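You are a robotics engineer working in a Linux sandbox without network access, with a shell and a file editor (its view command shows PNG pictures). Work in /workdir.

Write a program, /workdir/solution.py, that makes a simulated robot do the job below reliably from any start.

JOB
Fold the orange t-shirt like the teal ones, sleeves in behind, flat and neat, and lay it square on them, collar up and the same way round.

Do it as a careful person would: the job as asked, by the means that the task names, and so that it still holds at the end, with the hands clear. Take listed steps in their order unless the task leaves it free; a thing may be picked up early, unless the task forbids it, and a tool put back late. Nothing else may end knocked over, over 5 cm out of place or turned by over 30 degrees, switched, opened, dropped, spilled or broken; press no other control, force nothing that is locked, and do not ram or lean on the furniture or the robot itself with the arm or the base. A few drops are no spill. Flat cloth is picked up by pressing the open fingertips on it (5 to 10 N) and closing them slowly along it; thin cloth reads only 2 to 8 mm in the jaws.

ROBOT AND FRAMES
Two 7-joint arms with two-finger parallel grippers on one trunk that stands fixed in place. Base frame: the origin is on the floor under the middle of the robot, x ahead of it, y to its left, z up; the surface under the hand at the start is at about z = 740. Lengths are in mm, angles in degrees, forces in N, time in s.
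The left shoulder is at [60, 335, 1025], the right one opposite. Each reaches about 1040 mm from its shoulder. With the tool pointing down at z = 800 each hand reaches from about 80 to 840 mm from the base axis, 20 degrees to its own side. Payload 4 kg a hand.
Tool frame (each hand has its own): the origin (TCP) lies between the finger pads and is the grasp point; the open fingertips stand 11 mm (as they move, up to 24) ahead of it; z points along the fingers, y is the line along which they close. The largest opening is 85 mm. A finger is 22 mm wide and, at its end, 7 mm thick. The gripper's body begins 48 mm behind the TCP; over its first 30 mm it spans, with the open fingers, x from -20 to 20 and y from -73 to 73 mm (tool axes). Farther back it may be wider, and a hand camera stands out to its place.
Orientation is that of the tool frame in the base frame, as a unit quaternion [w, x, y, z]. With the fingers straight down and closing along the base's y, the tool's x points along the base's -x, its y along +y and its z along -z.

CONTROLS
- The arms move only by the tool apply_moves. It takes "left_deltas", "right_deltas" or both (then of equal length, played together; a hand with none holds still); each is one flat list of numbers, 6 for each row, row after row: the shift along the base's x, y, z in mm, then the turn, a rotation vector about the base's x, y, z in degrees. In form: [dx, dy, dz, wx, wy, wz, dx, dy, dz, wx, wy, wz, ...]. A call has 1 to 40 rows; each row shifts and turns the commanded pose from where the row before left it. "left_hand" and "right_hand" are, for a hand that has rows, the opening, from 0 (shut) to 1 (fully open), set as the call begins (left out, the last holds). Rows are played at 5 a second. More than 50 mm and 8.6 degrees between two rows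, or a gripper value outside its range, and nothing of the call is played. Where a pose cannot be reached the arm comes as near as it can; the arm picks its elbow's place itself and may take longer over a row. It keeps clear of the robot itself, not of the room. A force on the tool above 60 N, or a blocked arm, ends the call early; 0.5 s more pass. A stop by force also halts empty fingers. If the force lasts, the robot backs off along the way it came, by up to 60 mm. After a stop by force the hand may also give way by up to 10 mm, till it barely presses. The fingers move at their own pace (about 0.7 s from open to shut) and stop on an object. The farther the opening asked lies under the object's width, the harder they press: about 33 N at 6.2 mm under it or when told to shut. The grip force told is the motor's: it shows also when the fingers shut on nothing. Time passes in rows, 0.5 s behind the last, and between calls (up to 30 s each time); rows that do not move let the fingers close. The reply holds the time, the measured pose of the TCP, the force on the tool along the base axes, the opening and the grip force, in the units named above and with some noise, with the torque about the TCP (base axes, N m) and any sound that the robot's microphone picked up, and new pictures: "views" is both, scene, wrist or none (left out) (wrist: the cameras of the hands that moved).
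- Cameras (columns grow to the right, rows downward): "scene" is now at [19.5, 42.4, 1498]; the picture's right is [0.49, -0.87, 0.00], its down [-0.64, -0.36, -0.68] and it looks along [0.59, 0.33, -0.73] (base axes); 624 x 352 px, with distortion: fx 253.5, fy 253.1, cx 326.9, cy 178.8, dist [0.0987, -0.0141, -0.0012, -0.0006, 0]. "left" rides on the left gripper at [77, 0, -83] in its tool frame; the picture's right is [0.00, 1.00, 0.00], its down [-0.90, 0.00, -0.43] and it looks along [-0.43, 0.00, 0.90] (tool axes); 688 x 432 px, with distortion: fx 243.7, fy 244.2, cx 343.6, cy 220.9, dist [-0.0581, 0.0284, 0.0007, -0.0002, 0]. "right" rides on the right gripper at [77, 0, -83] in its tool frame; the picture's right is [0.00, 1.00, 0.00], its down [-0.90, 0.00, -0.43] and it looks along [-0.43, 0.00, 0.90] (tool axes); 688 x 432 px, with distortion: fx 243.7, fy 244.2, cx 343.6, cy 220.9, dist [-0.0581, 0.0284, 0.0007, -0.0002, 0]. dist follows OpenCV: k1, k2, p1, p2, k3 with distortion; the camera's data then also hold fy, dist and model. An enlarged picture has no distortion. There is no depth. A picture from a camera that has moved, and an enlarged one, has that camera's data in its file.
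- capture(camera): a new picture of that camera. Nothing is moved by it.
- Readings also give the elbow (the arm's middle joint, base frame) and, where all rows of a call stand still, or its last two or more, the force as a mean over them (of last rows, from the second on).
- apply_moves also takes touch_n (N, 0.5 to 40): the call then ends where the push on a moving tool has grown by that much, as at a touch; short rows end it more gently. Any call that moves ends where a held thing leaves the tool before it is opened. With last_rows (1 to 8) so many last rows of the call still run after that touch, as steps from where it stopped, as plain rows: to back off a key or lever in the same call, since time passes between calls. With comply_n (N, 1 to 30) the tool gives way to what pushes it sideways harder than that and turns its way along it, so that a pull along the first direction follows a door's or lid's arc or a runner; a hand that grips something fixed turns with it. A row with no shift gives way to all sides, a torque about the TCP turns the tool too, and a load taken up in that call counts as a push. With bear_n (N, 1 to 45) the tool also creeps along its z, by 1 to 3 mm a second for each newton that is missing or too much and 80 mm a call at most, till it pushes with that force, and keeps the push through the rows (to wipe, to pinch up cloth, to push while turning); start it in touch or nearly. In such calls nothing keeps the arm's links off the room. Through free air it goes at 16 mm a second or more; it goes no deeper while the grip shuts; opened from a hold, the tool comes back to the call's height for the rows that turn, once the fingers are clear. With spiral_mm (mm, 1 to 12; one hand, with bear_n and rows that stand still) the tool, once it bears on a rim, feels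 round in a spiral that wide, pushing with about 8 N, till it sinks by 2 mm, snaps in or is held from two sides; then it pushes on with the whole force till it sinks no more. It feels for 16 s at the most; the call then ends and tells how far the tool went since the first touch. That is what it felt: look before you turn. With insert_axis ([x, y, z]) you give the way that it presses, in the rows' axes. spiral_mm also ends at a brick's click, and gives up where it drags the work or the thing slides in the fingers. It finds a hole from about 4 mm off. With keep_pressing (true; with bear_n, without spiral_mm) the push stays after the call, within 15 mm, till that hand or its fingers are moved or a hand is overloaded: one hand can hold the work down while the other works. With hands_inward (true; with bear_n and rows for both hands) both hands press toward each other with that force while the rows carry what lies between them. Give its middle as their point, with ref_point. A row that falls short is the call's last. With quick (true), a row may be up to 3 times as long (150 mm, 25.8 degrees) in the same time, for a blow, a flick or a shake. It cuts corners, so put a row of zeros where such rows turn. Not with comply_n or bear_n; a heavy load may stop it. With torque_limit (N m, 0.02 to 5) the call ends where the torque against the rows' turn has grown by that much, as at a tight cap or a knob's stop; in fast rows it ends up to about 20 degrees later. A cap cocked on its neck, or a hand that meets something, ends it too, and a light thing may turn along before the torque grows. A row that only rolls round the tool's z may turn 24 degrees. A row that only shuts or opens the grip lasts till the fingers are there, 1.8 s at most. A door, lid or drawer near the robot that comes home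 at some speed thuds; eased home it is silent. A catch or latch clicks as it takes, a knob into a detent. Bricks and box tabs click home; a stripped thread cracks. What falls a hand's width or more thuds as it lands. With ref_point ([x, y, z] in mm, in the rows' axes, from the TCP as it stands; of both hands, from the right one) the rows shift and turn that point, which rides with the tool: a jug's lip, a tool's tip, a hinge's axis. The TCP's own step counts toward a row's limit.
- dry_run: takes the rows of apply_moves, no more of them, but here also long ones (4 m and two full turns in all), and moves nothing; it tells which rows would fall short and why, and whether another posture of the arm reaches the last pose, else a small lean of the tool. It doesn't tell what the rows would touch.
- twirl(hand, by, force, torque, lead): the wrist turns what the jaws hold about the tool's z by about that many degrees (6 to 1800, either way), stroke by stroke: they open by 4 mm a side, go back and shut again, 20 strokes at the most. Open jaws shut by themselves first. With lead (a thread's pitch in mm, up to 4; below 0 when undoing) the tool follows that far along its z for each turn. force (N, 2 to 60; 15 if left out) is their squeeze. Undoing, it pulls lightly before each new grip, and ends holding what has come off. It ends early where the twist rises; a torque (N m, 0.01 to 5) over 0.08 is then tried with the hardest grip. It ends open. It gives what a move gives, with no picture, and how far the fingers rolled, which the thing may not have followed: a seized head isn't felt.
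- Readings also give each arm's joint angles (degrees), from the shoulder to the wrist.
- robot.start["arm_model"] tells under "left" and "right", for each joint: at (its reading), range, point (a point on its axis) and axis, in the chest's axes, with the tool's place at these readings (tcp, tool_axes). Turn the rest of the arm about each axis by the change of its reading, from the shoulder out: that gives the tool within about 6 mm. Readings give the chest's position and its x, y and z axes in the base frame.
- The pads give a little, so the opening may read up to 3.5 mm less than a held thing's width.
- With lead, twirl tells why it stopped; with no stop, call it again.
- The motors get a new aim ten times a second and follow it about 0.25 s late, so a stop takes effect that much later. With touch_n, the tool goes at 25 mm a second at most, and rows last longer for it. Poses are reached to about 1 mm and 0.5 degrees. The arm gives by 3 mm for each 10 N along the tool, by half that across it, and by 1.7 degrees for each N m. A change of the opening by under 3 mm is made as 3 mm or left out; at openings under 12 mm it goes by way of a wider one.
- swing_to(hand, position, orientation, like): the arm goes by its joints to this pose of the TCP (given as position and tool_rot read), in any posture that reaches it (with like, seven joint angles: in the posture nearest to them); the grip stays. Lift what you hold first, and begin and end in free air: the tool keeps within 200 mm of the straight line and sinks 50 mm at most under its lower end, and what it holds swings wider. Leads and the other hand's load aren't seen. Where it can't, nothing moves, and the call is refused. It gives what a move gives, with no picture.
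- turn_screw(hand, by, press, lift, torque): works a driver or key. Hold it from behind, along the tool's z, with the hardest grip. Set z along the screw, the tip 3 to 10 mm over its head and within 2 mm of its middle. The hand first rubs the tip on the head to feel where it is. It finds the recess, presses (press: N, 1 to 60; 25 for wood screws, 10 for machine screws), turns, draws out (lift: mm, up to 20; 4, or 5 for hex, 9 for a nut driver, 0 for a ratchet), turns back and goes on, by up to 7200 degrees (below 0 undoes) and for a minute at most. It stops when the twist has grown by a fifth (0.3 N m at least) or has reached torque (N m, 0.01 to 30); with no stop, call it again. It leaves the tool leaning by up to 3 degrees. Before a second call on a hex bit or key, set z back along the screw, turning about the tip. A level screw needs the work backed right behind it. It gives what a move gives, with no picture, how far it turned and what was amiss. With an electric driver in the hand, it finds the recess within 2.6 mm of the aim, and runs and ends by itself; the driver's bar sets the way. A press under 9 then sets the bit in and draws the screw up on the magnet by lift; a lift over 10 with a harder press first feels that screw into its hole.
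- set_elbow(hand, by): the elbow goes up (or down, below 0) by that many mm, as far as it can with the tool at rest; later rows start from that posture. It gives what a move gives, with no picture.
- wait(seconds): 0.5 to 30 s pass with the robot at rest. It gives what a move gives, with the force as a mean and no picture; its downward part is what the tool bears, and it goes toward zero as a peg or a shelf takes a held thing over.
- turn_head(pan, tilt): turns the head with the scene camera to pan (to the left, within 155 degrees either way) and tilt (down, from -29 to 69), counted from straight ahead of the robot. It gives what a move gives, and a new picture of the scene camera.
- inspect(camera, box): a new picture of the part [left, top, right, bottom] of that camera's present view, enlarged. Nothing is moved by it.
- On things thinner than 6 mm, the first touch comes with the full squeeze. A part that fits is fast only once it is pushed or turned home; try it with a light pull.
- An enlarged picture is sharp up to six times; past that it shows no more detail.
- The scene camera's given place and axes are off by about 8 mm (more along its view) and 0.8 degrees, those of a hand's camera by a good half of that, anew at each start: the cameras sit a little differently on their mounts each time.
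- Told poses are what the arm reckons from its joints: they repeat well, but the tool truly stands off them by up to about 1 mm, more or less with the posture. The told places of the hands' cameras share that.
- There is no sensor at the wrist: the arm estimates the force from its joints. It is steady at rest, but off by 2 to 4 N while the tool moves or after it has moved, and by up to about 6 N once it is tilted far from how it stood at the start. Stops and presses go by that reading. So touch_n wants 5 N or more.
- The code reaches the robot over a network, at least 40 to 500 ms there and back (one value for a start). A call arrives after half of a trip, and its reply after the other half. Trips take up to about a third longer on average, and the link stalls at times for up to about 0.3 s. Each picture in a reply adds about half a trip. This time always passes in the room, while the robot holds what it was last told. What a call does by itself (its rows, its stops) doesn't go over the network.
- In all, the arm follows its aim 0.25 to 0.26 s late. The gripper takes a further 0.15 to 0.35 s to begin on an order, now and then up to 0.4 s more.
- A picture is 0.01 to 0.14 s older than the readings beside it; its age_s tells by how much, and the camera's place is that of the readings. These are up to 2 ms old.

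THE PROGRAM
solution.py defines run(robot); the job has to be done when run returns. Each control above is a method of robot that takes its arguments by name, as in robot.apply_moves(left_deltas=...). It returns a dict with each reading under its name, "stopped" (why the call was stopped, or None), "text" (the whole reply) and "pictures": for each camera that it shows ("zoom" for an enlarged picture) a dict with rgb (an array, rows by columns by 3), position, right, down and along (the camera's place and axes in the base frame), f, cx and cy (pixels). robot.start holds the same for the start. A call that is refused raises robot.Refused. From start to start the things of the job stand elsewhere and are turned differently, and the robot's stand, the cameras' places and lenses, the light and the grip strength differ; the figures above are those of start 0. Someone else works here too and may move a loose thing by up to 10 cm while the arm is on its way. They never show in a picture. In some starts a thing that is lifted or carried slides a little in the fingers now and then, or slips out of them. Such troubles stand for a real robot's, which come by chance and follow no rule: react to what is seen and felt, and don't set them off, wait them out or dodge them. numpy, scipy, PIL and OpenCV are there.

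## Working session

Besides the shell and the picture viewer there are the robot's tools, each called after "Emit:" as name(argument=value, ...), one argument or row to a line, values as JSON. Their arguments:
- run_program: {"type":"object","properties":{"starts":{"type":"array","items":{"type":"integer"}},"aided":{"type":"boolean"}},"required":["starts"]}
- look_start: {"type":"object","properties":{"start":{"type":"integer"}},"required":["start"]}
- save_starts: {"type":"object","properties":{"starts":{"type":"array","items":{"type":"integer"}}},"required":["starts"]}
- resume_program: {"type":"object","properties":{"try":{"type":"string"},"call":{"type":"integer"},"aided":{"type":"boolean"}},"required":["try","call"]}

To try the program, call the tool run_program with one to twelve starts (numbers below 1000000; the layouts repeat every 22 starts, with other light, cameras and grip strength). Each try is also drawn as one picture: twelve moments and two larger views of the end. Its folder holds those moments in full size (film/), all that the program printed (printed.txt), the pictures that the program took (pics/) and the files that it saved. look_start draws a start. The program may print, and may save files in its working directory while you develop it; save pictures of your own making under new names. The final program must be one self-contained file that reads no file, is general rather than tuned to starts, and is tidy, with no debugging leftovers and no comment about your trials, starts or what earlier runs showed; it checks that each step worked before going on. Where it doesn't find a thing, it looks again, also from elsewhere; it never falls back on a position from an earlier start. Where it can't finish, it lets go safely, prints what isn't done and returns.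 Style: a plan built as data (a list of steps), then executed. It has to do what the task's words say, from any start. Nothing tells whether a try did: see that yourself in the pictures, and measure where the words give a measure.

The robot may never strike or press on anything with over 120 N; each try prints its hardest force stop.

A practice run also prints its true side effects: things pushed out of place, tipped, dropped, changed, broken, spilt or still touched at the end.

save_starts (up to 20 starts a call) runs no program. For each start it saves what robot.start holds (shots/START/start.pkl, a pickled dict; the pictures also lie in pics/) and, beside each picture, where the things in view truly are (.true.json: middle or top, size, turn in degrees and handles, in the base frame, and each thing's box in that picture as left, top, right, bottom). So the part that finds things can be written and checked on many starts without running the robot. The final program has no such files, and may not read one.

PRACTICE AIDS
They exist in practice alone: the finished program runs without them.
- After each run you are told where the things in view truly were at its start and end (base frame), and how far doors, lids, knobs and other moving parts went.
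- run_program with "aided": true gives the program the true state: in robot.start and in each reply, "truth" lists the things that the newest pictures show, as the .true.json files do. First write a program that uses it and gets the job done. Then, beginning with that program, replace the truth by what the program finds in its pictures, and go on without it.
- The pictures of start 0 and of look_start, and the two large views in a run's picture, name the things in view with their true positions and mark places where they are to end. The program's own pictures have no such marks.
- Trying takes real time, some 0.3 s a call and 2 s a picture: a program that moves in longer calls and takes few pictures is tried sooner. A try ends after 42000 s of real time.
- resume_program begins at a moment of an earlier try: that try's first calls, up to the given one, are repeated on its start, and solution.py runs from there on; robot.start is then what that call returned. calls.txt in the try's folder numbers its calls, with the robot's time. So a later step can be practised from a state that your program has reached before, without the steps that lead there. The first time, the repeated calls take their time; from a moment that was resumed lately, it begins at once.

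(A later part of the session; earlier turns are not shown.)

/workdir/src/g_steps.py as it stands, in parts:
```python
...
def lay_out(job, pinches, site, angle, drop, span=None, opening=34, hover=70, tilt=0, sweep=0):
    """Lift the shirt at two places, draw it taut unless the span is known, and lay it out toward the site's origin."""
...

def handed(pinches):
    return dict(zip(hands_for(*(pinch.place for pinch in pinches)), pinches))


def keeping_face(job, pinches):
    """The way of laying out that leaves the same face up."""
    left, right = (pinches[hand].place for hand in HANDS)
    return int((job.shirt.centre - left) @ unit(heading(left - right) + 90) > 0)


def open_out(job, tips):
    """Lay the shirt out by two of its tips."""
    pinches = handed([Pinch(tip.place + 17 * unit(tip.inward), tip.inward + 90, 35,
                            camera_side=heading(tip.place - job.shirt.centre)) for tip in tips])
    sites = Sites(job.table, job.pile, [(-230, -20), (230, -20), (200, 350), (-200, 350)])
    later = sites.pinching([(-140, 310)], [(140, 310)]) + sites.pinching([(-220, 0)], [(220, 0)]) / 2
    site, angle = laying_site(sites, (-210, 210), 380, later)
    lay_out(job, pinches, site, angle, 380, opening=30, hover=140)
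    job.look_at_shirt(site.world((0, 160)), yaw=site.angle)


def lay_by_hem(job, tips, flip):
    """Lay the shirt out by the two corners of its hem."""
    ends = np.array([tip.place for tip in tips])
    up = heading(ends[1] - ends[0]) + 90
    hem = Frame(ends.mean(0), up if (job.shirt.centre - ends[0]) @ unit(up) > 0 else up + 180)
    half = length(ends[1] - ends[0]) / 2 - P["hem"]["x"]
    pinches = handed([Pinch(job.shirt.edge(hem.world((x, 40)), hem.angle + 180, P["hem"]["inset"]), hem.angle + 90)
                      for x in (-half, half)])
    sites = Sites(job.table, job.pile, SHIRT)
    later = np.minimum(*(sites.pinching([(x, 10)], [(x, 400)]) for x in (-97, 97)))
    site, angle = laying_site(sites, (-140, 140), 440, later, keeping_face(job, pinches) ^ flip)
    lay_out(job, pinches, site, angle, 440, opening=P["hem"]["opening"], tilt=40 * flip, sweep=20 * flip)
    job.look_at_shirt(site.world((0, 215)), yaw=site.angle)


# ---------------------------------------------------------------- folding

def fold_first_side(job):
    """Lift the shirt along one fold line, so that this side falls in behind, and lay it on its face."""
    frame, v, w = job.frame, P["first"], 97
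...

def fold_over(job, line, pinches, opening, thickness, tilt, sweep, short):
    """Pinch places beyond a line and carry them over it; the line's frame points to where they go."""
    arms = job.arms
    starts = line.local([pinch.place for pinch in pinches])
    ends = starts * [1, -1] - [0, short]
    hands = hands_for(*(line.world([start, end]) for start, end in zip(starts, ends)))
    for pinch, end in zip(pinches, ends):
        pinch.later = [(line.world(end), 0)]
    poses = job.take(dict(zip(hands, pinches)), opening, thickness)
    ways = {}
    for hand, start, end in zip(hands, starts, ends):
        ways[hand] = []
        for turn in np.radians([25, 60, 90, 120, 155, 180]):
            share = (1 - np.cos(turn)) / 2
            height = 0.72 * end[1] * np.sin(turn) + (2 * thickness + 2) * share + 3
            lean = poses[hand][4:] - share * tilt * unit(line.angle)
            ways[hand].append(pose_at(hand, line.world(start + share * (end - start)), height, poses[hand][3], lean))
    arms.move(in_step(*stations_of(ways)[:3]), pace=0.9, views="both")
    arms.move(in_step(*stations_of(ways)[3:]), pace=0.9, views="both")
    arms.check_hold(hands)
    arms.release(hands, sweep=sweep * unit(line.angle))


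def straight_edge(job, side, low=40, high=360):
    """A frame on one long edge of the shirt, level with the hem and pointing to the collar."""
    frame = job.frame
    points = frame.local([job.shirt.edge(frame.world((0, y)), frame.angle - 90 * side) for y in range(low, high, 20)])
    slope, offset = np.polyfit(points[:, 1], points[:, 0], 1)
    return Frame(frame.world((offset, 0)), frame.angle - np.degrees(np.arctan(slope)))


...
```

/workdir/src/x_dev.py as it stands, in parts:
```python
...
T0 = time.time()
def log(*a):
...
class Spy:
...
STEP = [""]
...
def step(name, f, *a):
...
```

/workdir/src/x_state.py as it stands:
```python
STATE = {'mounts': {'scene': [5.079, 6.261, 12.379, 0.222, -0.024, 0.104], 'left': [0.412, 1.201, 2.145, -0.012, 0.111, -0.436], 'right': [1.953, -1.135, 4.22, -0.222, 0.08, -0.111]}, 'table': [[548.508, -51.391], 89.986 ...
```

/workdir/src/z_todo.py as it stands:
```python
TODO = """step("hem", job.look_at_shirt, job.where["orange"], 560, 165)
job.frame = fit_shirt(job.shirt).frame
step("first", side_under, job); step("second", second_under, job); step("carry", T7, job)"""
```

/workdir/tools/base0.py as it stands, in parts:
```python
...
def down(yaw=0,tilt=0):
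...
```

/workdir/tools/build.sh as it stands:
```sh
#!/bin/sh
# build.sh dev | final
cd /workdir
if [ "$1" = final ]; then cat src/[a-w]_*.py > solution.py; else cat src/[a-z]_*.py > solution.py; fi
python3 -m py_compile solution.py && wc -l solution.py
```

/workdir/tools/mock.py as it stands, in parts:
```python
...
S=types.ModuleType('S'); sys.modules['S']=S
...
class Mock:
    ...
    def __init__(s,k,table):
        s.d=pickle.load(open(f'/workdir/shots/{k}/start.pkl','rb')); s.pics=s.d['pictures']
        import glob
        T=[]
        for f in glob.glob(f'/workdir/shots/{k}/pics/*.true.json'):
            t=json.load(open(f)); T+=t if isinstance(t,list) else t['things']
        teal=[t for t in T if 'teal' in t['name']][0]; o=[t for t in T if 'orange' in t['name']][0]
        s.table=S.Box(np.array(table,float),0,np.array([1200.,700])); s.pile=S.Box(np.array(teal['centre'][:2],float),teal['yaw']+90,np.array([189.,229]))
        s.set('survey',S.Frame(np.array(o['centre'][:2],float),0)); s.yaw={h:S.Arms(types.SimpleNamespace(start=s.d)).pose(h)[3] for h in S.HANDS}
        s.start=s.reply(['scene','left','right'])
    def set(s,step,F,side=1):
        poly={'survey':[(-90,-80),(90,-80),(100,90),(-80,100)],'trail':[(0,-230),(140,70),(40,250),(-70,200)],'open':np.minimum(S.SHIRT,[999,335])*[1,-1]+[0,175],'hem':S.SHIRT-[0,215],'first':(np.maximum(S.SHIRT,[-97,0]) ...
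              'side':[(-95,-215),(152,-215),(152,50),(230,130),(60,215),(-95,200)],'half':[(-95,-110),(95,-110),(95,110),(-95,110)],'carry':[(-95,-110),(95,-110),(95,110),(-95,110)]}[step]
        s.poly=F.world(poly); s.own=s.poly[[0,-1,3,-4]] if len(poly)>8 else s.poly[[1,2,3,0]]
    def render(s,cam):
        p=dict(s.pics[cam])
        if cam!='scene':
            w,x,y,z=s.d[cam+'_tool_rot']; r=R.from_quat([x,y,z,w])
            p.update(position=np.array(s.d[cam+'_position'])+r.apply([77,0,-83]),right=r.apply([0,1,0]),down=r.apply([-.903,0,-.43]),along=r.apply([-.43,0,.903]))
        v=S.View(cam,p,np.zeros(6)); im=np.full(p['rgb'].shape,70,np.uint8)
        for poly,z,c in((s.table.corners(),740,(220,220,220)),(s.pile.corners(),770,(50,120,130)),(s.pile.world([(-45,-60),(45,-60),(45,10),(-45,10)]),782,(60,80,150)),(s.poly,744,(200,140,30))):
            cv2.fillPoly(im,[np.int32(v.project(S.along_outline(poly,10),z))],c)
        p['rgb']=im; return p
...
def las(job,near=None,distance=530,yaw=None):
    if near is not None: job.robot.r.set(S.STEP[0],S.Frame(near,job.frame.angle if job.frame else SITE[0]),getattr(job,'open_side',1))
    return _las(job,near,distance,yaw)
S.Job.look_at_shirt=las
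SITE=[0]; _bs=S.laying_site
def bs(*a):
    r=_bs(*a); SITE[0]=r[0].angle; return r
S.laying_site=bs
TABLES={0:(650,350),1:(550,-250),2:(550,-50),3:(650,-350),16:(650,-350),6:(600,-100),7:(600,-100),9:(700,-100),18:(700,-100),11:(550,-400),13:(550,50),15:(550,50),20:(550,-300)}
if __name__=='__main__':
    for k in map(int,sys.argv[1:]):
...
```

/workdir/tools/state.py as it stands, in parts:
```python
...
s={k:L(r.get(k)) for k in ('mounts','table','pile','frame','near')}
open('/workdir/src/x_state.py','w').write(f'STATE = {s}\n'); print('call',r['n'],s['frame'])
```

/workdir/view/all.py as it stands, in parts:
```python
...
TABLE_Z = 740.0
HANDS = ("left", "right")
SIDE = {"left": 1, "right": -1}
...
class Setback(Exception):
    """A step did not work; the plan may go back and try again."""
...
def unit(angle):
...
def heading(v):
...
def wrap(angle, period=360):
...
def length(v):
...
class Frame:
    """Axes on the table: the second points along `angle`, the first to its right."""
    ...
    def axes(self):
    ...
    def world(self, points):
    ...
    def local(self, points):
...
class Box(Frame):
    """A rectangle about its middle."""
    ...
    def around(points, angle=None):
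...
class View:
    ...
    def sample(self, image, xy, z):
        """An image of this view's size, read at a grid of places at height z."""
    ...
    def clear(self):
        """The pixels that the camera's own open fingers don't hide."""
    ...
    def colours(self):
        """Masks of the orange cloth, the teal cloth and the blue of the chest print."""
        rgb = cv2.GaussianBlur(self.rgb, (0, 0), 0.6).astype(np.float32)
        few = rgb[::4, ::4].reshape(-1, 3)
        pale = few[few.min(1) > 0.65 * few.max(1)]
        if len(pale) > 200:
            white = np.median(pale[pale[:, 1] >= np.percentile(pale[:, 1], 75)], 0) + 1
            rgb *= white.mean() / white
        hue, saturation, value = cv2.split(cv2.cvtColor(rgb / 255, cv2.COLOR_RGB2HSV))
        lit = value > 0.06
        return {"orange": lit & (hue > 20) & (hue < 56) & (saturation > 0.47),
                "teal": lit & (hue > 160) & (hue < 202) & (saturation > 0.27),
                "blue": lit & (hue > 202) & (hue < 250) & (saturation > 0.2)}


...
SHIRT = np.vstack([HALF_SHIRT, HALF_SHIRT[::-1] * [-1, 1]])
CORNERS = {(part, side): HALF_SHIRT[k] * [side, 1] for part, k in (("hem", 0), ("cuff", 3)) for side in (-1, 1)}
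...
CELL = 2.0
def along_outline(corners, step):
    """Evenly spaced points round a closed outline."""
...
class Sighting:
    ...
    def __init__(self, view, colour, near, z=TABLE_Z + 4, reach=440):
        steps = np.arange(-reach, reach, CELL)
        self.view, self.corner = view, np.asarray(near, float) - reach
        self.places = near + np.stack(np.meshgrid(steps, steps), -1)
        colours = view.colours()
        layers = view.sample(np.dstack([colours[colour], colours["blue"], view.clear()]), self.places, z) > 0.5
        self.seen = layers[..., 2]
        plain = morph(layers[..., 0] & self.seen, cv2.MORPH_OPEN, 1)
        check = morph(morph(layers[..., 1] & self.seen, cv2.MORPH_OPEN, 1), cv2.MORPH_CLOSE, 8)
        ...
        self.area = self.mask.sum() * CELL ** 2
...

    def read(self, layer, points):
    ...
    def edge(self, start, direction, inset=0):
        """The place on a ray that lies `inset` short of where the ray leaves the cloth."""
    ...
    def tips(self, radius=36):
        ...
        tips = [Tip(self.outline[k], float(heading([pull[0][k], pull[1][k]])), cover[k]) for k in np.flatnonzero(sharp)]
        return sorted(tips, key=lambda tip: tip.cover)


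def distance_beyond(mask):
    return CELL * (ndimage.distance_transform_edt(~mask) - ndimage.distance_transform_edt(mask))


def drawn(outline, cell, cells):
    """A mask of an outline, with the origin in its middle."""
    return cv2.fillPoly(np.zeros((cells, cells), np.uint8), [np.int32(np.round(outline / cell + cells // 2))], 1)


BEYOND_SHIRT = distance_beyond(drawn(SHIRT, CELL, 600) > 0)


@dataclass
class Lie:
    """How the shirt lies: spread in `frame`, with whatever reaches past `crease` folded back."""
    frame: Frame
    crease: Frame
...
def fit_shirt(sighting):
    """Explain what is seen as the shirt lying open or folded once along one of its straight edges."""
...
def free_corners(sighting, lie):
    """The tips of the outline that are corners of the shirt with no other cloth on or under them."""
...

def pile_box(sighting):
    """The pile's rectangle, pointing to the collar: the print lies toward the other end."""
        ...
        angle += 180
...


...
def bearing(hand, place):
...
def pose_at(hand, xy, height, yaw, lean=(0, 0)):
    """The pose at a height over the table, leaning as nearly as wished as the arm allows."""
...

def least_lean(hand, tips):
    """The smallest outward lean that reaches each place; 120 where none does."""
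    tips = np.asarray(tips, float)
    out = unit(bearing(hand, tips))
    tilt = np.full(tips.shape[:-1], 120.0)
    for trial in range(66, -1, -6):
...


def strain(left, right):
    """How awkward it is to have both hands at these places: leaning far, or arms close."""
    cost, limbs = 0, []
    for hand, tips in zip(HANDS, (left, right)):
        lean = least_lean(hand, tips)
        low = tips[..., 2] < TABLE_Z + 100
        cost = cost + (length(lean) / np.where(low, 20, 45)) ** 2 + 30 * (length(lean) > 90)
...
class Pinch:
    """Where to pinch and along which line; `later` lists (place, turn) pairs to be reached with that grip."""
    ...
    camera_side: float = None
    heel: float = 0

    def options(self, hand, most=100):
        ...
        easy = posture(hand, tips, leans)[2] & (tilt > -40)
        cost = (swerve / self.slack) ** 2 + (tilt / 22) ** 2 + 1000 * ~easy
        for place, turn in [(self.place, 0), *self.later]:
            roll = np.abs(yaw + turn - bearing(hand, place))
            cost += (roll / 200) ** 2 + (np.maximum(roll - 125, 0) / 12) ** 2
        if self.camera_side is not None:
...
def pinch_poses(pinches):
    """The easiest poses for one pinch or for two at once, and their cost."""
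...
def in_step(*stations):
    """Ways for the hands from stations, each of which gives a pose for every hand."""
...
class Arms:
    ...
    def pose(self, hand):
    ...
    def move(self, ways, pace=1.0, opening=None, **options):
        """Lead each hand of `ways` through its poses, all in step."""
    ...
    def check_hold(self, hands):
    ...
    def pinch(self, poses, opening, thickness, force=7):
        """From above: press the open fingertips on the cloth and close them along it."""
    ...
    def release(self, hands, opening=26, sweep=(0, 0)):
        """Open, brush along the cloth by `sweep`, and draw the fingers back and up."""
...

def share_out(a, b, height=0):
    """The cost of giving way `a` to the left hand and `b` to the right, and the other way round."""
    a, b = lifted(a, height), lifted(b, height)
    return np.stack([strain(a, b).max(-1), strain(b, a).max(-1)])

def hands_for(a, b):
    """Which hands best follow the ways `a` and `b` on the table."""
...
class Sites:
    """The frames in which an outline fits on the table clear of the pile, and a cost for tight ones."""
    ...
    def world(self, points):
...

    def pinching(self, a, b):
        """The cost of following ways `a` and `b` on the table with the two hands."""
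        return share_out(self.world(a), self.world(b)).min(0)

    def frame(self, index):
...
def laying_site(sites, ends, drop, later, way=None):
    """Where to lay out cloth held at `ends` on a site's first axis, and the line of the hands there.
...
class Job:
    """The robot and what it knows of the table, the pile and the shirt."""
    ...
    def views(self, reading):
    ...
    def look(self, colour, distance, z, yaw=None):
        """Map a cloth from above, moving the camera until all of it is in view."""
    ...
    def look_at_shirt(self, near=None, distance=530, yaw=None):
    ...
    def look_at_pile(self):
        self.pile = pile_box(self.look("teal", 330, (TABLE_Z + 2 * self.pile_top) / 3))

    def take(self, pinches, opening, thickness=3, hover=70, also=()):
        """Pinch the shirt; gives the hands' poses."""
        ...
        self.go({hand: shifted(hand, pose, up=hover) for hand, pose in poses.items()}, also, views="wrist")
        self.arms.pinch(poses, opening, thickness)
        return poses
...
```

View /workdir/view/a.png

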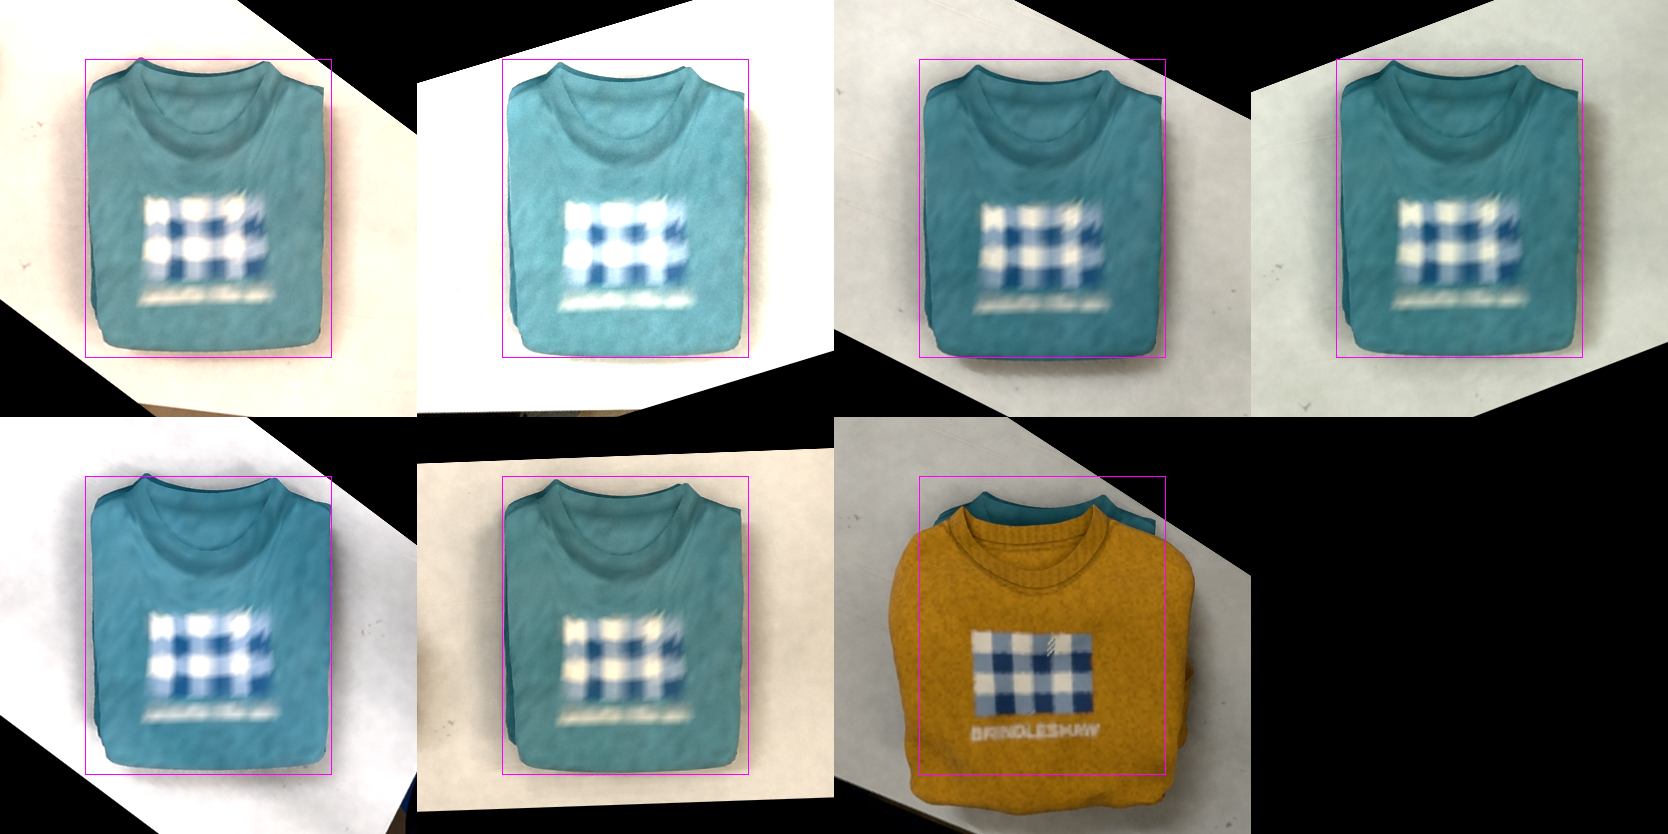

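```bash
cd /workdir && cp src/g_steps.py tools/g_steps_012.py && cp src/y_exp.py tools/y_exp_013.py && rm -f src/z_todo.py && python3 - <<'E'
def sub(p,a,b):
    s=open(p).read(); assert s.count(a)==1,(p,a,s.count(a)); open(p,'w').write(s.replace(a,b))
B,C,D,E,F=['/workdir/src/'+n+'.py' for n in 'b_vision c_shirt d_arms e_plan f_job'.split()]
sub(B,'''"""Masks of the orange cloth, the teal cloth and the blue of the chest print."""''','''"""Masks of the orange cloth, the teal cloth, the blue of the chest print and the bare table."""''')
sub(B,'''        if len(pale) > 200:
            white = np.median(pale[pale[:, 1] >= np.percentile(pale[:, 1], 75)], 0) + 1
            rgb *= white.mean() / white
''','''        white = np.full(3, 200.0)
        if len(pale) > 200:
            white = np.median(pale[pale[:, 1] >= np.percentile(pale[:, 1], 75)], 0) + 1
        rgb *= white.mean() / white
''')
sub(B,'''(hue < 250) & (saturation > 0.2)}''','''(hue < 250) & (saturation > 0.2),
                "bare": (value > 0.4 * white.mean() / 255) & (saturation < 0.2)}''')
sub(C,'''        self.view, self.corner = view, np.asarray(near, float) - reach
''','''        self.view, self.colour, self.z, self.corner = view, colour, z, np.asarray(near, float) - reach
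''')
sub(C,'''        return sorted(tips, key=lambda tip: tip.cover)
''','''        return sorted(tips, key=lambda tip: tip.cover)

    def drift(self, views):
        """The shift and the turn of the cloth since, going by newer views that may show only parts of it."""
        layers = []
        for view in views:
            colours = view.colours()
            layers.append(view.sample(np.dstack([colours[self.colour], colours["bare"] & view.clear()]),
                                      self.places[::2, ::2], self.z) > 0.5)
        cloth, bare = np.any(layers, 0).transpose(2, 0, 1)
        evidence, pivot = np.pad(np.float32(cloth & ~bare) - bare, 32), (self.centre - self.corner) / (2 * CELL)
        turns, steps = np.arange(-45, 46, 3.0), 2 * CELL * np.arange(-32, 33)
        shifts = np.stack(np.meshgrid(steps, steps), -1)
        scores = np.array([cv2.matchTemplate(evidence, cv2.warpAffine(
            np.float32(self.mask[::2, ::2]), cv2.getRotationMatrix2D(pivot, -turn, 1), cloth.shape), cv2.TM_CCORR)
            - 2 * length(shifts) - 4 * abs(turn) for turn in turns])
        turn, row, column = np.unravel_index(scores.argmax(), scores.shape)
        return shifts[row, column], turns[turn]
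''')
sub(C,'''def pile_box(sighting):''','''def match_outline(sighting, frame, outline):
    """Fit a frame so that an outline in it covers the cloth; also gives how far the cloth departs from that.

    Open sleeves may be tucked in, so cloth that is missing there doesn't count.
    """
    points, beyond = along_outline(outline, 8), distance_beyond(sighting.mask)
    points = points[(np.abs(points[:, 0]) < 115) | (points[:, 1] < 200)]

    def gaps(x):
        return sighting.read(beyond, Frame(x[:2], x[2]).world(points))

    x = optimize.least_squares(gaps, np.r_[frame.origin, frame.angle], x_scale=[4, 4, 1], loss="soft_l1", f_scale=4).x
    frame = Frame(x[:2], float(wrap(x[2])))
    within = [cv2.pointPolygonTest(np.float32(outline), point, True) for point in frame.local(sighting.outline)]
    return frame, max(gaps(x).max(), -min(within))


def pile_box(sighting):''')
sub(D,'''def least_lean(hand, tips):
    """The smallest outward lean that reaches each place; 120 where none does."""
    tips = np.asarray(tips, float)
    out = unit(bearing(hand, tips))
''','''def least_lean(hand, tips, line=None):
    """The smallest outward lean, roughly along `line` if given, that reaches each place; 120 where none does."""
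    tips = np.asarray(tips, float)
    off = 0 if line is None else wrap(bearing(hand, tips) - line, 180)
    out = unit(bearing(hand, tips) - off + np.clip(off, -15, 15))
''')
sub(D,'''def strain(left, right):
    """How awkward it is to have both hands at these places: leaning far, or arms close."""''','''def strain(left, right, closing=None):
    """How awkward it is to have both hands at these places: leaning far, or arms close.

    To pinch there, `closing` is the angle between the fingers' travel and the line of the hands.
    """''')
sub(D,"lean = least_lean(hand, tips)\n","lean = least_lean(hand, tips, None if closing is None else heading(left - right) + closing + 90)\n")
sub(D,"    heel: float = 0\n","    lean: tuple = (0, 0)\n    heel: float = 0\n")
sub(D,"(tilt / 22) ** 2 + 1000 * ~easy","(length(leans - self.lean) / 22) ** 2 + 1000 * ~easy")
sub(D,"roll - 125","roll - 118")
sub(E,'''def share_out(a, b, height=0):''','''def share_out(a, b, height=0, closing=None):''')
sub(E,"strain(a, b).max(-1), strain(b, a).max(-1)","strain(a, b, closing).max(-1), strain(b, a, closing).max(-1)")
sub(E,'''    def pinching(self, a, b):
        """The cost of following ways `a` and `b` on the table with the two hands."""
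        return share_out(self.world(a), self.world(b)).min(0)
''','''    def pinching(self, a, b, closing=90):
        """The cost of pinching at `a` with the left hand and `b` with the right, and the other way round."""
        return share_out(self.world([a]), self.world([b]), 0, closing)
''')
sub(F,'''        self.pile = pile_box(self.look("teal", 330, (TABLE_Z + 2 * self.pile_top) / 3))
''','''        self.teal = self.look("teal", 330, (TABLE_Z + 2 * self.pile_top) / 3)
        self.pile = pile_box(self.teal)
''')
sub(F,"hover=70, also=()):","hover=70, also=(), force=7):")
sub(F,'''        self.arms.pinch(poses, opening, thickness)''','''        log("drift", *self.shirt.drift(self.views(self.arms.reading)))
        self.arms.pinch(poses, opening, thickness, force)''')
s=open('/workdir/src/g_steps.py').read()
s=s[:s.index('def handed(')]+'''def handed(pinches):
    """Two pinches, each given to the hand that does it with less strain."""
    a, b = (pinch.place[None] for pinch in pinches)
    choices = [dict(zip(hands, pinches)) for hands in (HANDS, HANDS[::-1])]
    return choices[np.argmin(share_out(a, b) + [pinch_poses(choice)[1] for choice in choices])]


def keeping_face(pinches, body):
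    """The way of laying out that leaves the same face up, with the shirt's body lying toward that place."""
    left, right = (pinches[hand].place for hand in HANDS)
    return int((body - left) @ unit(heading(left - right) + 90) > 0)


def open_out(job, tips, body=None, flip=False):
    """Lay the shirt out by two of its tips."""
    pinches = handed([Pinch(tip.place + 17 * unit(tip.inward), tip.inward + 90, 35,
                            camera_side=heading(tip.place - job.shirt.centre)) for tip in tips])
    sites = Sites(job.table, job.pile, [(-230, -20), (230, -20), (180, 330), (-180, 330)])
    later = sites.pinching((-140, 280), (140, 280), 0).min(0) + sites.pinching((-220, 0), (220, 0)).min(0) / 4
    site, angle = laying_site(sites, (-210, 210), 360, later, None if body is None else keeping_face(pinches, body) ^ flip)
    lay_out(job, pinches, site, angle, 360, opening=30, hover=140)
    job.look_at_shirt(site.world((0, 150)), yaw=site.angle)


def lay_by_hem(job, tips):
    """Lay the shirt out by the two corners of its hem."""
    ends = np.array([tip.place for tip in tips])
    up = heading(ends[1] - ends[0]) + 90
    hem = Frame(ends.mean(0), up if (job.shirt.centre - ends[0]) @ unit(up) > 0 else up + 180)
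    half = length(ends[1] - ends[0]) / 2 - 17
    pinches = handed([Pinch(job.shirt.edge(hem.world((x, 40)), hem.angle + 180, 13), hem.angle + 90, 20)
                      for x in (-half, half)])
    sites = Sites(job.table, job.pile, SHIRT)
    later = np.min([sites.pinching((x, 10), (x, 400)) for x in (-85, 85)], (0, 1))
    site, angle = laying_site(sites, (-140, 140), 440, later, keeping_face(pinches, job.shirt.centre))
    lay_out(job, pinches, site, angle, 440, opening=32)
    job.look_at_shirt(site.world((0, 205)), 570, site.angle)


# ---------------------------------------------------------------- folding

def fold_line(y):
    """How far from the middle a side is folded; it narrows to the hem, which keeps the flaps there from opening."""
    return np.interp(y, [0, 420], P["w"])


def folded_outline(sides):
    outline = along_outline(SHIRT, 6)
    for side in sides:
        outline[:, 0] = side * np.minimum(side * outline[:, 0], fold_line(outline[:, 1]))
    return outline


def fold_line_ends(job, side):
    """The places to pinch on a side's fold line, at the hem and at the shoulder."""
    ends = job.frame.world([(side * fold_line(y), y) for y in (0, 420)])
    return [job.shirt.edge(ends.mean(0), heading(end - ends.mean(0)), 12) for end in ends]


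def fold_first_side(job):
    """Lift the shirt on one fold line, so that this side falls in behind, and lay it down on that side."""
    ends = {side: fold_line_ends(job, side) for side in (-1, 1)}
    side = min(ends, key=lambda side: share_out(*np.array(ends[side])[:, None], 0, 90).min())
    hem, shoulder = ends[side]
    pinches = handed([Pinch(place, job.frame.angle + 90) for place in (hem, shoulder)])
    half, w, flip = length(shoulder - hem) / 2, fold_line(210), P["family"] == 2

    def on_site(points):
        points = np.asarray(points, float)
        return np.stack([(-1 if flip else 1) * side * (points[..., 1] - 12 - half), w - side * points[..., 0]], -1)

    sites = Sites(job.table, job.pile, on_site(np.minimum(SHIRT, [w, 999]) * [side, 1]))
    later = sites.pinching(on_site((-side * w, 12)), on_site((-side * w, 410))).min(0)
    way = hands_for(*job.pile.world([(-w, 0), (w, 0)])) != HANDS
    later += sites.pinching(on_site((-w, 420 if flip else 210)), on_site((w, 420 if flip else 210)))[int(way)]
    if flip:
        later += sites.pinching(on_site((-side * 150, 12)), on_site((-side * 230, 330)), None).min(0)
    site, angle = laying_site(sites, (-half, half), 330, later, keeping_face(pinches, job.shirt.centre) ^ flip)
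    lay_out(job, pinches, site, angle, 330, 2 * half + P["taut"], P["open1"], tilt=P["tilt1"], sweep=P["sweep1"])
    job.frame, job.folded = Frame(site.world(on_site((0, 0))), site.angle + (90 if flip else -90) * side), [-side if flip else side]
    job.look_at_shirt(site.world((0, 150)), 430, site.angle)


def fold_second_side(job):
    """Lift the other fold line until its sleeve hangs free, then lay it back down over the sleeve."""
    arms, frame, side = job.arms, job.frame, -job.folded[0]
    inward = unit(frame.angle + 90 * side)
    pinches = handed([Pinch(place, frame.angle + 90, later=[(place + 160 * inward, 0)])
                      for place in fold_line_ends(job, side)])
    poses = job.take(pinches, P["open1"])
    apart = P["taut"] / 2 * unit(heading(poses["left"] - poses["right"]))
    widths = {hand: length(job.shirt.edge(place, frame.angle + 90 * side) - place) for hand, pose in poses.items()
              for place in [frame.world(np.clip(frame.local(pose[:2]), [-200, 35], [200, 385]))]}
    log("widths", widths)

    def way(*points):
        return in_step(*({hand: pose_at(hand, pose[:2] + SIDE[hand] * apart + x * widths[hand] * inward, z * widths[hand],
                                        pose[3], pose[4:] + lean * P["tilt1"] * inward) for hand, pose in poses.items()}
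                         for x, z, lean in points))

    arms.move(way((0.08, 0.28, 0), (0.42, 0.7, 0), (0.92, 0.93, 0), (0.92, 0.93, 0)), pace=0.8, views="wrist")
    arms.check_hold(HANDS)
    arms.move(way((0.72, 0.78, 0), (0.32, 0.38, 0.6), (0.08, 0.14, 1), (0, 0.045, 1)), pace=0.7, views="wrist")
    arms.release(HANDS, sweep=-P["sweep1"] * inward)
    job.folded = [-1, 1]
    job.look_at_shirt(frame.world((0, 215)), 330, frame.angle + 90)


'''
open('/workdir/src/g_steps.py','w').write(s)
old=open('/workdir/tools/g_steps_012.py').read()
y=old[old.index('def fold_over('):old.index('def straight_edge(')]+'''
def valley_second(job):
    side, frame = -job.folded[0], job.frame
    ends = frame.world([(side * fold_line(y), y) for y in (0, 420)])
    line = Frame(ends[0], heading(ends[1] - ends[0]) + 90 * side)
    hem = job.shirt.edge(frame.world((120 * side, 60)), frame.angle + 180, 14)
    outline = job.shirt.outline
    cuff = outline[line.local(outline)[:, 1].argmin()]
    inward = heading(outline[length(outline - cuff) < 30].mean(0) - cuff)
    places = job.shirt.edge(hem, line.angle + 180, P["vinset"]), cuff + 13 * unit(inward)
    fold_over(job, line, [Pinch(places[0], line.angle + P["valong"]), Pinch(places[1], inward + 90, 25)], 30, 3, 40, 20, 4)
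    job.folded = [-1, 1]
    job.look_at_shirt(frame.world((0, 215)), 330, frame.angle + 90)

def valley_half(job):
    frame = job.frame
    middle = frame.local(job.shirt.outline)[:, 1].max() - 232
    line = Frame(frame.world((0, middle)), frame.angle + 180)
    pinches = [Pinch(job.shirt.edge(line.world((x, 0)), line.angle + 180, 7), line.angle) for x in (-72, 72)]
    fold_over(job, line, pinches, 34, 6, 30, 20, 8)
    job.frame = line
    job.look_at_shirt(line.world((0, 110)), 300)

def carry(job, box, places, closing, opening, up, down, heel=0, thickness=12, pace=0.7, wide=40, force=7):
    arms, pile, top = job.arms, job.pile, job.pile_top - TABLE_Z
    grips = box.local(places)
    grips = dict(zip(hands_for(*pile.world(grips)), grips))
    turn = wrap(pile.angle - box.angle)
    log("carry", box, grips, turn)
    poses = job.take({h: Pinch(box.world(g), box.angle + closing * np.sign(g[0]), 8, [(pile.world(g), turn)], heel=heel) for h, g in grips.items()}, opening, thickness, force=force)
    def station(share, sx, dy, z, ly, lin):
        f = Frame(box.origin + share * (pile.origin - box.origin), box.angle + share * turn)
        return {h: pose_at(h, f.world(g * [sx, 1] + [0, dy]), z, poses[h][3] + share * turn,
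                           poses[h][4:] @ box.axes().T @ f.axes() + ly * unit(f.angle) + lin * unit(f.angle + 90 * np.sign(g[0]))) for h, g in grips.items()}
    arms.move(in_step(*(station(0, *s) for s in up)), pace=pace, views="both")
    arms.check_hold(HANDS)
    a, b = np.array(up[-1], float), np.array(down[0], float) + [0, 0, top, 0, 0]
    arms.move(in_step(*(station(k, *(a + k * (b - a))) for k in (0.25, 0.5, 0.75, 1, 1))), pace=0.8, views="both")
    log("pile drift", *job.teal.drift([v for v in job.views(arms.reading) if v.camera != "scene"]))
    arms.move(in_step(*(station(1, *(np.array(s, float) + [0, 0, top, 0, 0])) for s in down[1:])), pace=pace * 0.8, views="wrist")
    arms.release(HANDS, wide)
    job.where["orange"] = pile.origin; job.shirt = job.look("orange", 300, job.pile_top + 10)

def T7(job):
    frame = job.frame
    box = Frame(frame.world((0, frame.local(job.shirt.outline)[:, 1].max() - 112)), frame.angle)
    places = [job.shirt.edge(box.world((0, -113)), box.angle + t, P["inset"]) for t in (90, -90)]
    box = Frame(box.world((box.local(places)[:, 0].mean(), 0)), box.angle)
    k = P["sx"]
    carry(job, box, places, 0, P["opening"], [(k, 0, 60, 0, 0), (k, 0, 280, 0, 0)],
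          [(k, 250, 240, 0, 0), (k, 222, 212, 0, 0), (k, 120, 135, 8, 0), (k, 48, 55, 20, 0), (1, 22, 14, 25, 0)], thickness=6, force=P["force"], wide=30)

def T2(job):
    valley_half(job); STEP[0] = "carry"
    box = Box.around(job.shirt.outline, job.frame.angle)
    places = [job.shirt.edge(box.world((0, P["y"])), box.angle + t, P["inset"]) for t in (90, -90)]
    k = P["sx"]
    carry(job, box, places, 90, P["opening"], [(0.9, 0, 40, 0, 4), (k, 0, 80, 0, 10), (k, 0, 180, 0, 10)],
          [(k, 0, 138, 0, 10), (k, 0, 65, 0, 10), (0.9, 0, 35, 0, 8), (0.92, 0, 12, 0, 4)], heel=6, wide=50, force=P["force"])

def T3(job):
    valley_half(job); STEP[0] = "carry"
    box = Box.around(job.shirt.outline, job.frame.angle)
    places = [job.shirt.edge(box.world((0, P["y"])), box.angle + t, P["inset"]) for t in (90, -90)]
    s = -np.sign(P["y"]) * (112 + abs(P["y"])) / 167
    carry(job, box, places, 90, P["opening"], [(1, 10 * s, 50, 0, 0), (1, 60 * s, 130 * abs(s), 0, 0), (1, 130 * s, 70 + 170 * abs(s), 0, 0)],
          [(1, 175 * s, 190 * abs(s), 0, 0), (1, 150 * s, 163 * abs(s), 0, 0), (1, 75 * s, 105 * abs(s), 0, 0), (1, 20 * s, 45, 0, 0), (1, 0, 12, 0, 0)], heel=6, wide=50, force=P["force"])

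def W(last, w, family=1, inset=16, opening=44, force=7, sx=1.0, taut=4, open1=32, tilt1=35, sweep1=10, y=0, vinset=5, valong=0): return dict(locals())
VARIANTS = {
    -4.9: W(T7, (76, 80)),                                                        # 2
    10.5: W(T7, (80, 88), inset=34, opening=60, force=10),                        # 4
    0.4: W(T7, (80, 88), inset=34, opening=44, tilt1=0, sweep1=0),                # 5
    -20.5: W(T7, (80, 88), inset=44, opening=60, force=10, sweep1=0),             # 6
    14.7: W(T7, (80, 88), inset=24, opening=74, force=10, open1=38),              # 13
    11.7: W(T7, (84, 76), inset=24, opening=60, force=10, sweep1=0, taut=8),      # 15
    -7.0: W(T7, (76, 84), inset=28, opening=60, force=6, sx=0.9, open1=38, sweep1=0),  # 17
    5.6: W(T2, (80, 92), 2, inset=14, opening=54, sx=0.7, y=5),                   # 19
    6.8: W(T2, (80, 92), 2, inset=20, opening=70, sx=0.85, y=15, force=10, valong=90, vinset=8),  # 21
    4.8: W(T3, (80, 92), 2, inset=18, opening=64, y=50, force=10, vinset=9),      # 10
    -5.3: W(T3, (80, 92), 2, inset=16, opening=60, y=-70, force=10, valong=90),   # 12
    -1.2: W(T7, (72, 84), inset=38, opening=74, force=10, sweep1=0, open1=38),    # 8
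}
P = {}
def check(job):
    job.frame, off = match_outline(job.shirt, job.frame, folded_outline(job.folded))
    log("CHECK", job.folded, round(off), len(job.shirt.print), job.frame.local(job.shirt.print.mean(0)) if len(job.shirt.print) else None); return off
def spread(job):
    job.folded = []
    for k in range(5):
        shirt = job.shirt
        lie = fit_shirt(shirt) if shirt.area > 55000 else None
        free = free_corners(shirt, lie) if lie and lie.misfit < 1.2 else {}
        log("FIT", lie, list(free))
        if job.robot.last["t"] > 150: raise Setback("late")
        try:
            if lie:
                job.frame = lie.frame
                if check(job) < 26:
                    if len(shirt.print) > 400: return
                    tips = [min(shirt.tips(), key=lambda t: length(t.place - job.frame.world(CORNERS["cuff", s]))) for s in (-1, 1)]
                    step("open", open_out, job, tips, shirt.centre, True); continue
            pairs = [(("hem", -1), ("hem", 1)), (("cuff", -1), ("cuff", 1)), (("cuff", -1), ("hem", -1)), (("cuff", 1), ("hem", 1))]
            pair = next((p for p in pairs if p[0] in free and p[1] in free), None)
            if pair == pairs[0]: step("hem", lay_by_hem, job, [free[n] for n in pair]); continue
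            tips = [free[n] for n in pair] if pair else max(itertools.combinations(shirt.tips(), 2), key=lambda p: length(p[0].place - p[1].place))
            step("open", open_out, job, tips, shirt.print.mean(0) if not lie and len(shirt.print) > 50 else None, True)
        except Setback as e:
            log("SETBACK", e); job.arms.release(HANDS); job.look_at_shirt()
def run(robot):
    robot = Spy(robot); job = Job(robot)
    P.update(VARIANTS[min(VARIANTS, key=lambda k: abs(k - robot.start["head pan, tilt"][0]))]); log(P)
    try:
        step("survey", survey, job); log(job.table, job.pile)
        spread(job)
        step("first", fold_first_side, job); check(job)
        step("second", fold_second_side if P["family"] == 1 else valley_second, job); check(job)
        step("carry" if P["family"] == 1 else "half", P["last"], job)
    except Exception as e:
        log(traceback.format_exc()); print(repr(e)[:150])
    print("t", robot.last["t"], "real", int(time.time() - T0), STEP)
'''
open('/workdir/src/y_exp.py','w').write(y)
M='/workdir/tools/mock.py'
sub(M,"'first':(np.maximum(S.SHIRT,[-97,0])-[63,210])*[side,1],'second':np.clip(S.SHIRT,[-97,0],[97,999])-[0,215],","'first':(np.maximum(S.SHIRT,[-85,0])-[65,210])*[side,1],'second':np.clip(S.SHIRT,[-85,0],[85,999])-[0,215],")
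sub(M,"'survey':[(-90,-80),(90,-80),(100,90),(-80,100)]","'survey':[(40,-115),(110,-20),(60,70),(-70,95),(-100,-50)]")
sub(M,"np.minimum(S.SHIRT,[999,335])*[1,-1]+[0,175]","np.minimum(S.SHIRT,[999,335])*[1,-1]+[0,165]")
sub(M,"s.poly=F.world(poly);","s.poly=F.world(poly); s.print=F.world(np.array([(-45,-30),(45,-30),(45,30),(-45,30)])*(0.5 if step=='survey' else 0 if step=='open' else 1)+{'survey':(-40,-35),'hem':(0,83),'first':(-65*side,88),'second':(0,83)}.get(step,(0,-25)));")
sub(M,"(s.poly,744,(200,140,30))):","(s.poly,744,(200,140,30)),(s.print,744,(60,80,150))):")
sub(M,"s.set('survey',S.Frame(np.array(o['centre'][:2],float),0))","c=np.array(o['own_corners']); s.set('survey',S.Frame(np.array(o['centre'][:2],float),float(S.heading(c[2]-c[3]))-26))")
sub(M,"S.Frame(near,job.frame.angle if job.frame else SITE[0]),getattr(job,'open_side',1))","S.Frame(near,job.frame.angle if job.folded else SITE[0]),-job.folded[0] if job.folded else 1)")
sub(M,"S.Job.look_at_shirt=las\n","""S.Job.look_at_shirt=las
_lk=S.Job.look
def lk(job,colour,*a,**k):
    if S.STEP[0]=='carry' and colour=='orange': job.robot.r.set('carry',job.pile)
    return _lk(job,colour,*a,**k)
S.Job.look=lk
""")
sub(M,"20:(550,-300)}","20:(550,-300),4:(550,50),5:(600,-100),8:(600,-100),10:(550,-50),12:(600,-100),14:(550,-250),17:(550,-100),19:(600,0),21:(600,-100)}")
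E
rm -f src/x_state.py; tools/build.sh && time python3 tools/mock.py 2 4 5 6 13 15 17 19 21 10 12 8 && grep -e "^site" -e cost -e "^carry" -e SETBACK -e "{'last" /tmp/mock/log.txt | cut -c1-110 | sed 's/Frame(origin=array//; s/\(\.[0-9]\)[0-9]*/\1/g' | awk '/last/{printf "\n"; next} /^carry/{next} {printf "%s; ", $0}'
```

```text
1263 solution.py
start 2
error("OpenCV(4.12.0) /io/opencv/modules/imgproc/src/drawing.cpp:2426: error: (-215:Assertion failed) p.checkVector(2, CV_32S) > 0 in function 'fillPo
t 29.8 real 2 ['open']
start 4
error("OpenCV(4.12.0) /io/opencv/modules/imgproc/src/drawing.cpp:2426: error: (-215:Assertion failed) p.checkVector(2, CV_32S) > 0 in function 'fillPo
t 29.8 real 5 ['open']
start 5
error("OpenCV(4.12.0) /io/opencv/modules/imgproc/src/drawing.cpp:2426: error: (-215:Assertion failed) p.checkVector(2, CV_32S) > 0 in function 'fillPo
t 31.0 real 7 ['open']
start 6
error("OpenCV(4.12.0) /io/opencv/modules/imgproc/src/drawing.cpp:2426: error: (-215:Assertion failed) p.checkVector(2, CV_32S) > 0 in function 'fillPo
t 31.0 real 10 ['open']
start 13
error("OpenCV(4.12.0) /io/opencv/modules/imgproc/src/drawing.cpp:2426: error: (-215:Assertion failed) p.checkVector(2, CV_32S) > 0 in function 'fillPo
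t 30.0 real 12 ['open']
start 15
error("OpenCV(4.12.0) /io/opencv/modules/imgproc/src/drawing.cpp:2426: error: (-215:Assertion failed) p.checkVector(2, CV_32S) > 0 in function 'fillPo
t 30.0 real 15 ['open']
start 17
error("OpenCV(4.12.0) /io/opencv/modules/imgproc/src/drawing.cpp:2426: error: (-215:Assertion failed) p.checkVector(2, CV_32S) > 0 in function 'fillPo
t 30.2 real 17 ['open']
start 19
error("OpenCV(4.12.0) /io/opencv/modules/imgproc/src/drawing.cpp:2426: error: (-215:Assertion failed) p.checkVector(2, CV_32S) > 0 in function 'fillPo
t 30.0 real 20 ['open']
start 21
error("OpenCV(4.12.0) /io/opencv/modules/imgproc/src/drawing.cpp:2426: error: (-215:Assertion failed) p.checkVector(2, CV_32S) > 0 in function 'fillPo
t 31.4 real 22 ['open']
start 10
error("OpenCV(4.12.0) /io/opencv/modules/imgproc/src/drawing.cpp:2426: error: (-215:Assertion failed) p.checkVector(2, CV_32S) > 0 in function 'fillPo
t 30.8 real 25 ['open']
start 12
error("OpenCV(4.12.0) /io/opencv/modules/imgproc/src/drawing.cpp:2426: error: (-215:Assertion failed) p.checkVector(2, CV_32S) > 0 in function 'fillPo
t 30.8 real 27 ['open']
start 8
error("OpenCV(4.12.0) /io/opencv/modules/imgproc/src/drawing.cpp:2426: error: (-215:Assertion failed) p.checkVector(2, CV_32S) > 0 in function 'fillPo
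t 31.2 real 29 ['open']

site ([330.3, 220.1]), angle=-15.0) 0 0.4; pinch cost 2.4; 
site ([330.3, 220.1]), angle=-15.0) 0 0.4; pinch cost 2.4; 
site ([375.,   0.]), angle=0.0) 0 0.5; pinch cost 2.9; 
site ([375.,   0.]), angle=0.0) 0 0.5; pinch cost 2.9; 
site ([330.3, 220.1]), angle=-15.0) 0 0.4; pinch cost 2.4; 
site ([330.3, 220.1]), angle=-15.0) 0 0.4; pinch cost 2.4; 
site ([355.3, 130.1]), angle=-15.0) 0 0.5; pinch cost 2.5; 
site ([380.3, 130.1]), angle=-15.0) 0 0.6; pinch cost 2.5; 
site ([375.,   0.]), angle=0.0) 0 0.5; pinch cost 3.1; 
site ([635.,  30.]), angle=-180.0) 1 0.0; pinch cost 3.3; 
site ([375.,   0.]), angle=0.0) 0 0.5; pinch cost 3.0; 
site ([375.,   0.]), angle=0.0) 0 0.5; pinch cost 3.0; 
real	0m31.135s
user	0m34.770s
sys	0m1.076s
```

```bash
cd /workdir && sed -i "s/else 0 if step=='open'/else 0.05 if step=='open'/" tools/mock.py && cat > tools/costs.sh <<'E'
#!/bin/bash
grep -e "^site" -e cost -e SETBACK -e "== survey" -e CHECK -e drift $1 | cut -c1-110 | sed 's/Frame(origin=array//; s/\(\.[0-9]\)[0-9]*/\1/g; s/pinch cost/p/; s/  */ /g' | awk '/survey/{printf "\n"; next} {printf "%s; ", $0}'
E
chmod +x tools/costs.sh; python3 tools/mock.py 2 4 5 6 13 15 17 19 21 10 12 8 && tools/costs.sh /tmp/mock/log.txt | sed 's/drift[^;]*; //g'
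```

```text
start 2
t 113.4 real 10 ['carry']
start 4
t 114.6 real 21 ['carry']
start 5
t 114.0 real 31 ['carry']
start 6
t 115.0 real 41 ['carry']
start 13
t 114.6 real 51 ['carry']
start 15
t 113.4 real 61 ['carry']
start 17
t 113.2 real 71 ['carry']
start 19
t 126.0 real 82 ['carry']
start 21
t 125.4 real 92 ['carry']
start 10
t 132.4 real 103 ['carry']
start 12
t 127.4 real 114 ['carry']
start 8
t 114.8 real 123 ['carry']

site ([330.3, 220.1]), angle=-15.0) 0 0.4; p 2.4; CHECK [] 97 0 None; site ([721.7, 71.8]), angle=165.0) 1 0.0; p 0.2; CHECK [] 3 1455 [ 1.2 298.7]; site ([361.5, 128.9]), angle=-30.0) 0 0.4; p 2.1; CHECK [-1] 16 1403 [ 5.3 298.1]; p 0.2; CHECK [-1, 1] 10 1407 [ -0.4 299.1]; p 0.8; pile 
site ([330.3, 220.1]), angle=-15.0) 0 0.4; p 2.4; CHECK [] 97 0 None; site ([721.7, 71.8]), angle=165.0) 1 0.0; p 0.2; CHECK [] 3 1458 [ 1.1 298.7]; site ([406.5, 257.7]), angle=-45.0) 0 0.4; p 3.9; CHECK [-1] 14 1417 [ -0.3 298.2]; p 0.1; CHECK [-1, 1] 14 1416 [ -0.6 299.2]; p 2.5; pile 
site ([375., 0.]), angle=0.0) 0 0.5; p 2.9; CHECK [] 97 0 None; site ([741.5, 29. ]), angle=150.0) 1 0.3; p 0.3; CHECK [] 3 1451 [ 0.4 298.9]; site ([407.4, 129.5]), angle=-30.0) 0 0.6; p 1.3; CHECK [-1] 14 1418 [ 0.4 298.7]; p 0.2; CHECK [-1, 1] 15 1408 [ -0.5 299.1]; p 2.1; pile 
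site ([375., 0.]), angle=0.0) 0 0.5; p 2.9; CHECK [] 97 0 None; site ([741.5, 29. ]), angle=150.0) 1 0.3; p 0.3; CHECK [] 2 1450 [ -0.1 298.6]; site ([407.4, 129.5]), angle=-30.0) 0 0.6; p 1.3; CHECK [-1] 14 1415 [ -0.1 298.6]; p 0.2; CHECK [-1, 1] 15 1407 [ -0.5 299.2]; p 3.6; pile 
site ([330.3, 220.1]), angle=-15.0) 0 0.4; p 2.4; CHECK [] 97 0 None; site ([721.7, 71.8]), angle=165.0) 1 0.0; p 0.2; CHECK [] 3 1456 [ 1.1 298.7]; site ([474.4, -18.9]), angle=30.0) 0 1.2; p 0.5; CHECK [-1] 14 1428 [ 0. 298.4]; p 0.3; CHECK [-1, 1] 15 1403 [ -0.4 298.9]; p 1.3; pile 
site ([330.3, 220.1]), angle=-15.0) 0 0.4; p 2.4; CHECK [] 96 0 None; site ([721.7, 71.8]), angle=165.0) 1 0.3; p 0.2; CHECK [] 3 1456 [ 1. 298.7]; site ([410.4, 258. ]), angle=-45.0) 0 0.4; p 3.5; CHECK [-1] 14 1412 [ 5.1 298.3]; p 0.1; CHECK [-1, 1] 10 1413 [ -0.2 298.6]; p 1.7; pile 
site ([355.3, 130.1]), angle=-15.0) 0 0.5; p 2.5; CHECK [] 96 0 None; site ([721.7, 71.8]), angle=165.0) 1 0.0; p 0.2; CHECK [] 3 1457 [ 1. 298.8]; site ([384.7, 98.3]), angle=-30.0) 0 0.4; p 2.1; CHECK [-1] 16 1405 [ 3. 297.8]; p 0.2; CHECK [-1, 1] 13 1410 [ -0.2 299.3]; p 1.5; pile 
site ([380.3, 130.1]), angle=-15.0) 0 0.6; p 2.5; CHECK [] 96 0 None; site ([741.5, 29. ]), angle=150.0) 1 0.3; p 0.4; CHECK [] 2 1451 [ 0.2 298.8]; site ([654.2, 129.3]), angle=-150.0) 1 0.4; p 0.5; CHECK [1] 13 1422 [ 3.3 298.2]; p 0.4; CHECK [-1, 1] 15 1411 [ -0.4 299.3]; p 0.4; p 1.3; pile 
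site ([375., 0.]), angle=0.0) 0 0.5; p 3.1; CHECK [] 97 0 None; site ([741.5, 29. ]), angle=150.0) 1 0.3; p 0.3; CHECK [] 2 1447 [ 0.1 298.7]; site ([654.2, 69.3]), angle=-150.0) 1 0.1; p 0.4; CHECK [1] 14 1413 [ 2.4 298.6]; p 0.1; CHECK [-1, 1] 16 1402 [ -0.3 299.2]; p 0.4; p 1.6; pile 
site ([635., 30.]), angle=-180.0) 1 0.0; p 3.3; CHECK [] 98 0 None; site ([379. , 351.5]), angle=-60.0) 0 0.6; p 1.2; CHECK [] 3 1409 [ -1. 298.2]; site ([348.8, 230.4]), angle=-30.0) 0 0.2; p 0.7; CHECK [1] 14 1417 [ 2.4 298. ]; p 0.5; CHECK [-1, 1] 17 1399 [ 0.7 298.8]; p 0.8; p 1.3; pile 
site ([375., 0.]), angle=0.0) 0 0.5; p 3.0; CHECK [] 97 0 None; site ([741.5, 29. ]), angle=150.0) 1 0.3; p 0.3; CHECK [] 2 1452 [ -0. 298.8]; site ([654.2, 69.3]), angle=-150.0) 1 0.1; p 0.4; CHECK [1] 13 1417 [ 3.4 298.1]; p 0.1; CHECK [-1, 1] 16 1409 [ -0.5 299.2]; p 0.4; p 1.4; pile 
site ([375., 0.]), angle=0.0) 0 0.5; p 3.0; CHECK [] 97 0 None; site ([741.5, 29. ]), angle=150.0) 1 0.3; p 0.3; CHECK [] 2 1447 [ 0.1 298.8]; site ([411.5, 158.9]), angle=-30.0) 0 0.6; p 1.4; CHECK [-1] 18 1405 [ 4.2 298. ]; p 0.2; CHECK [-1, 1] 14 1413 [ -0.7 299.2]; p 2.5; pile 
```

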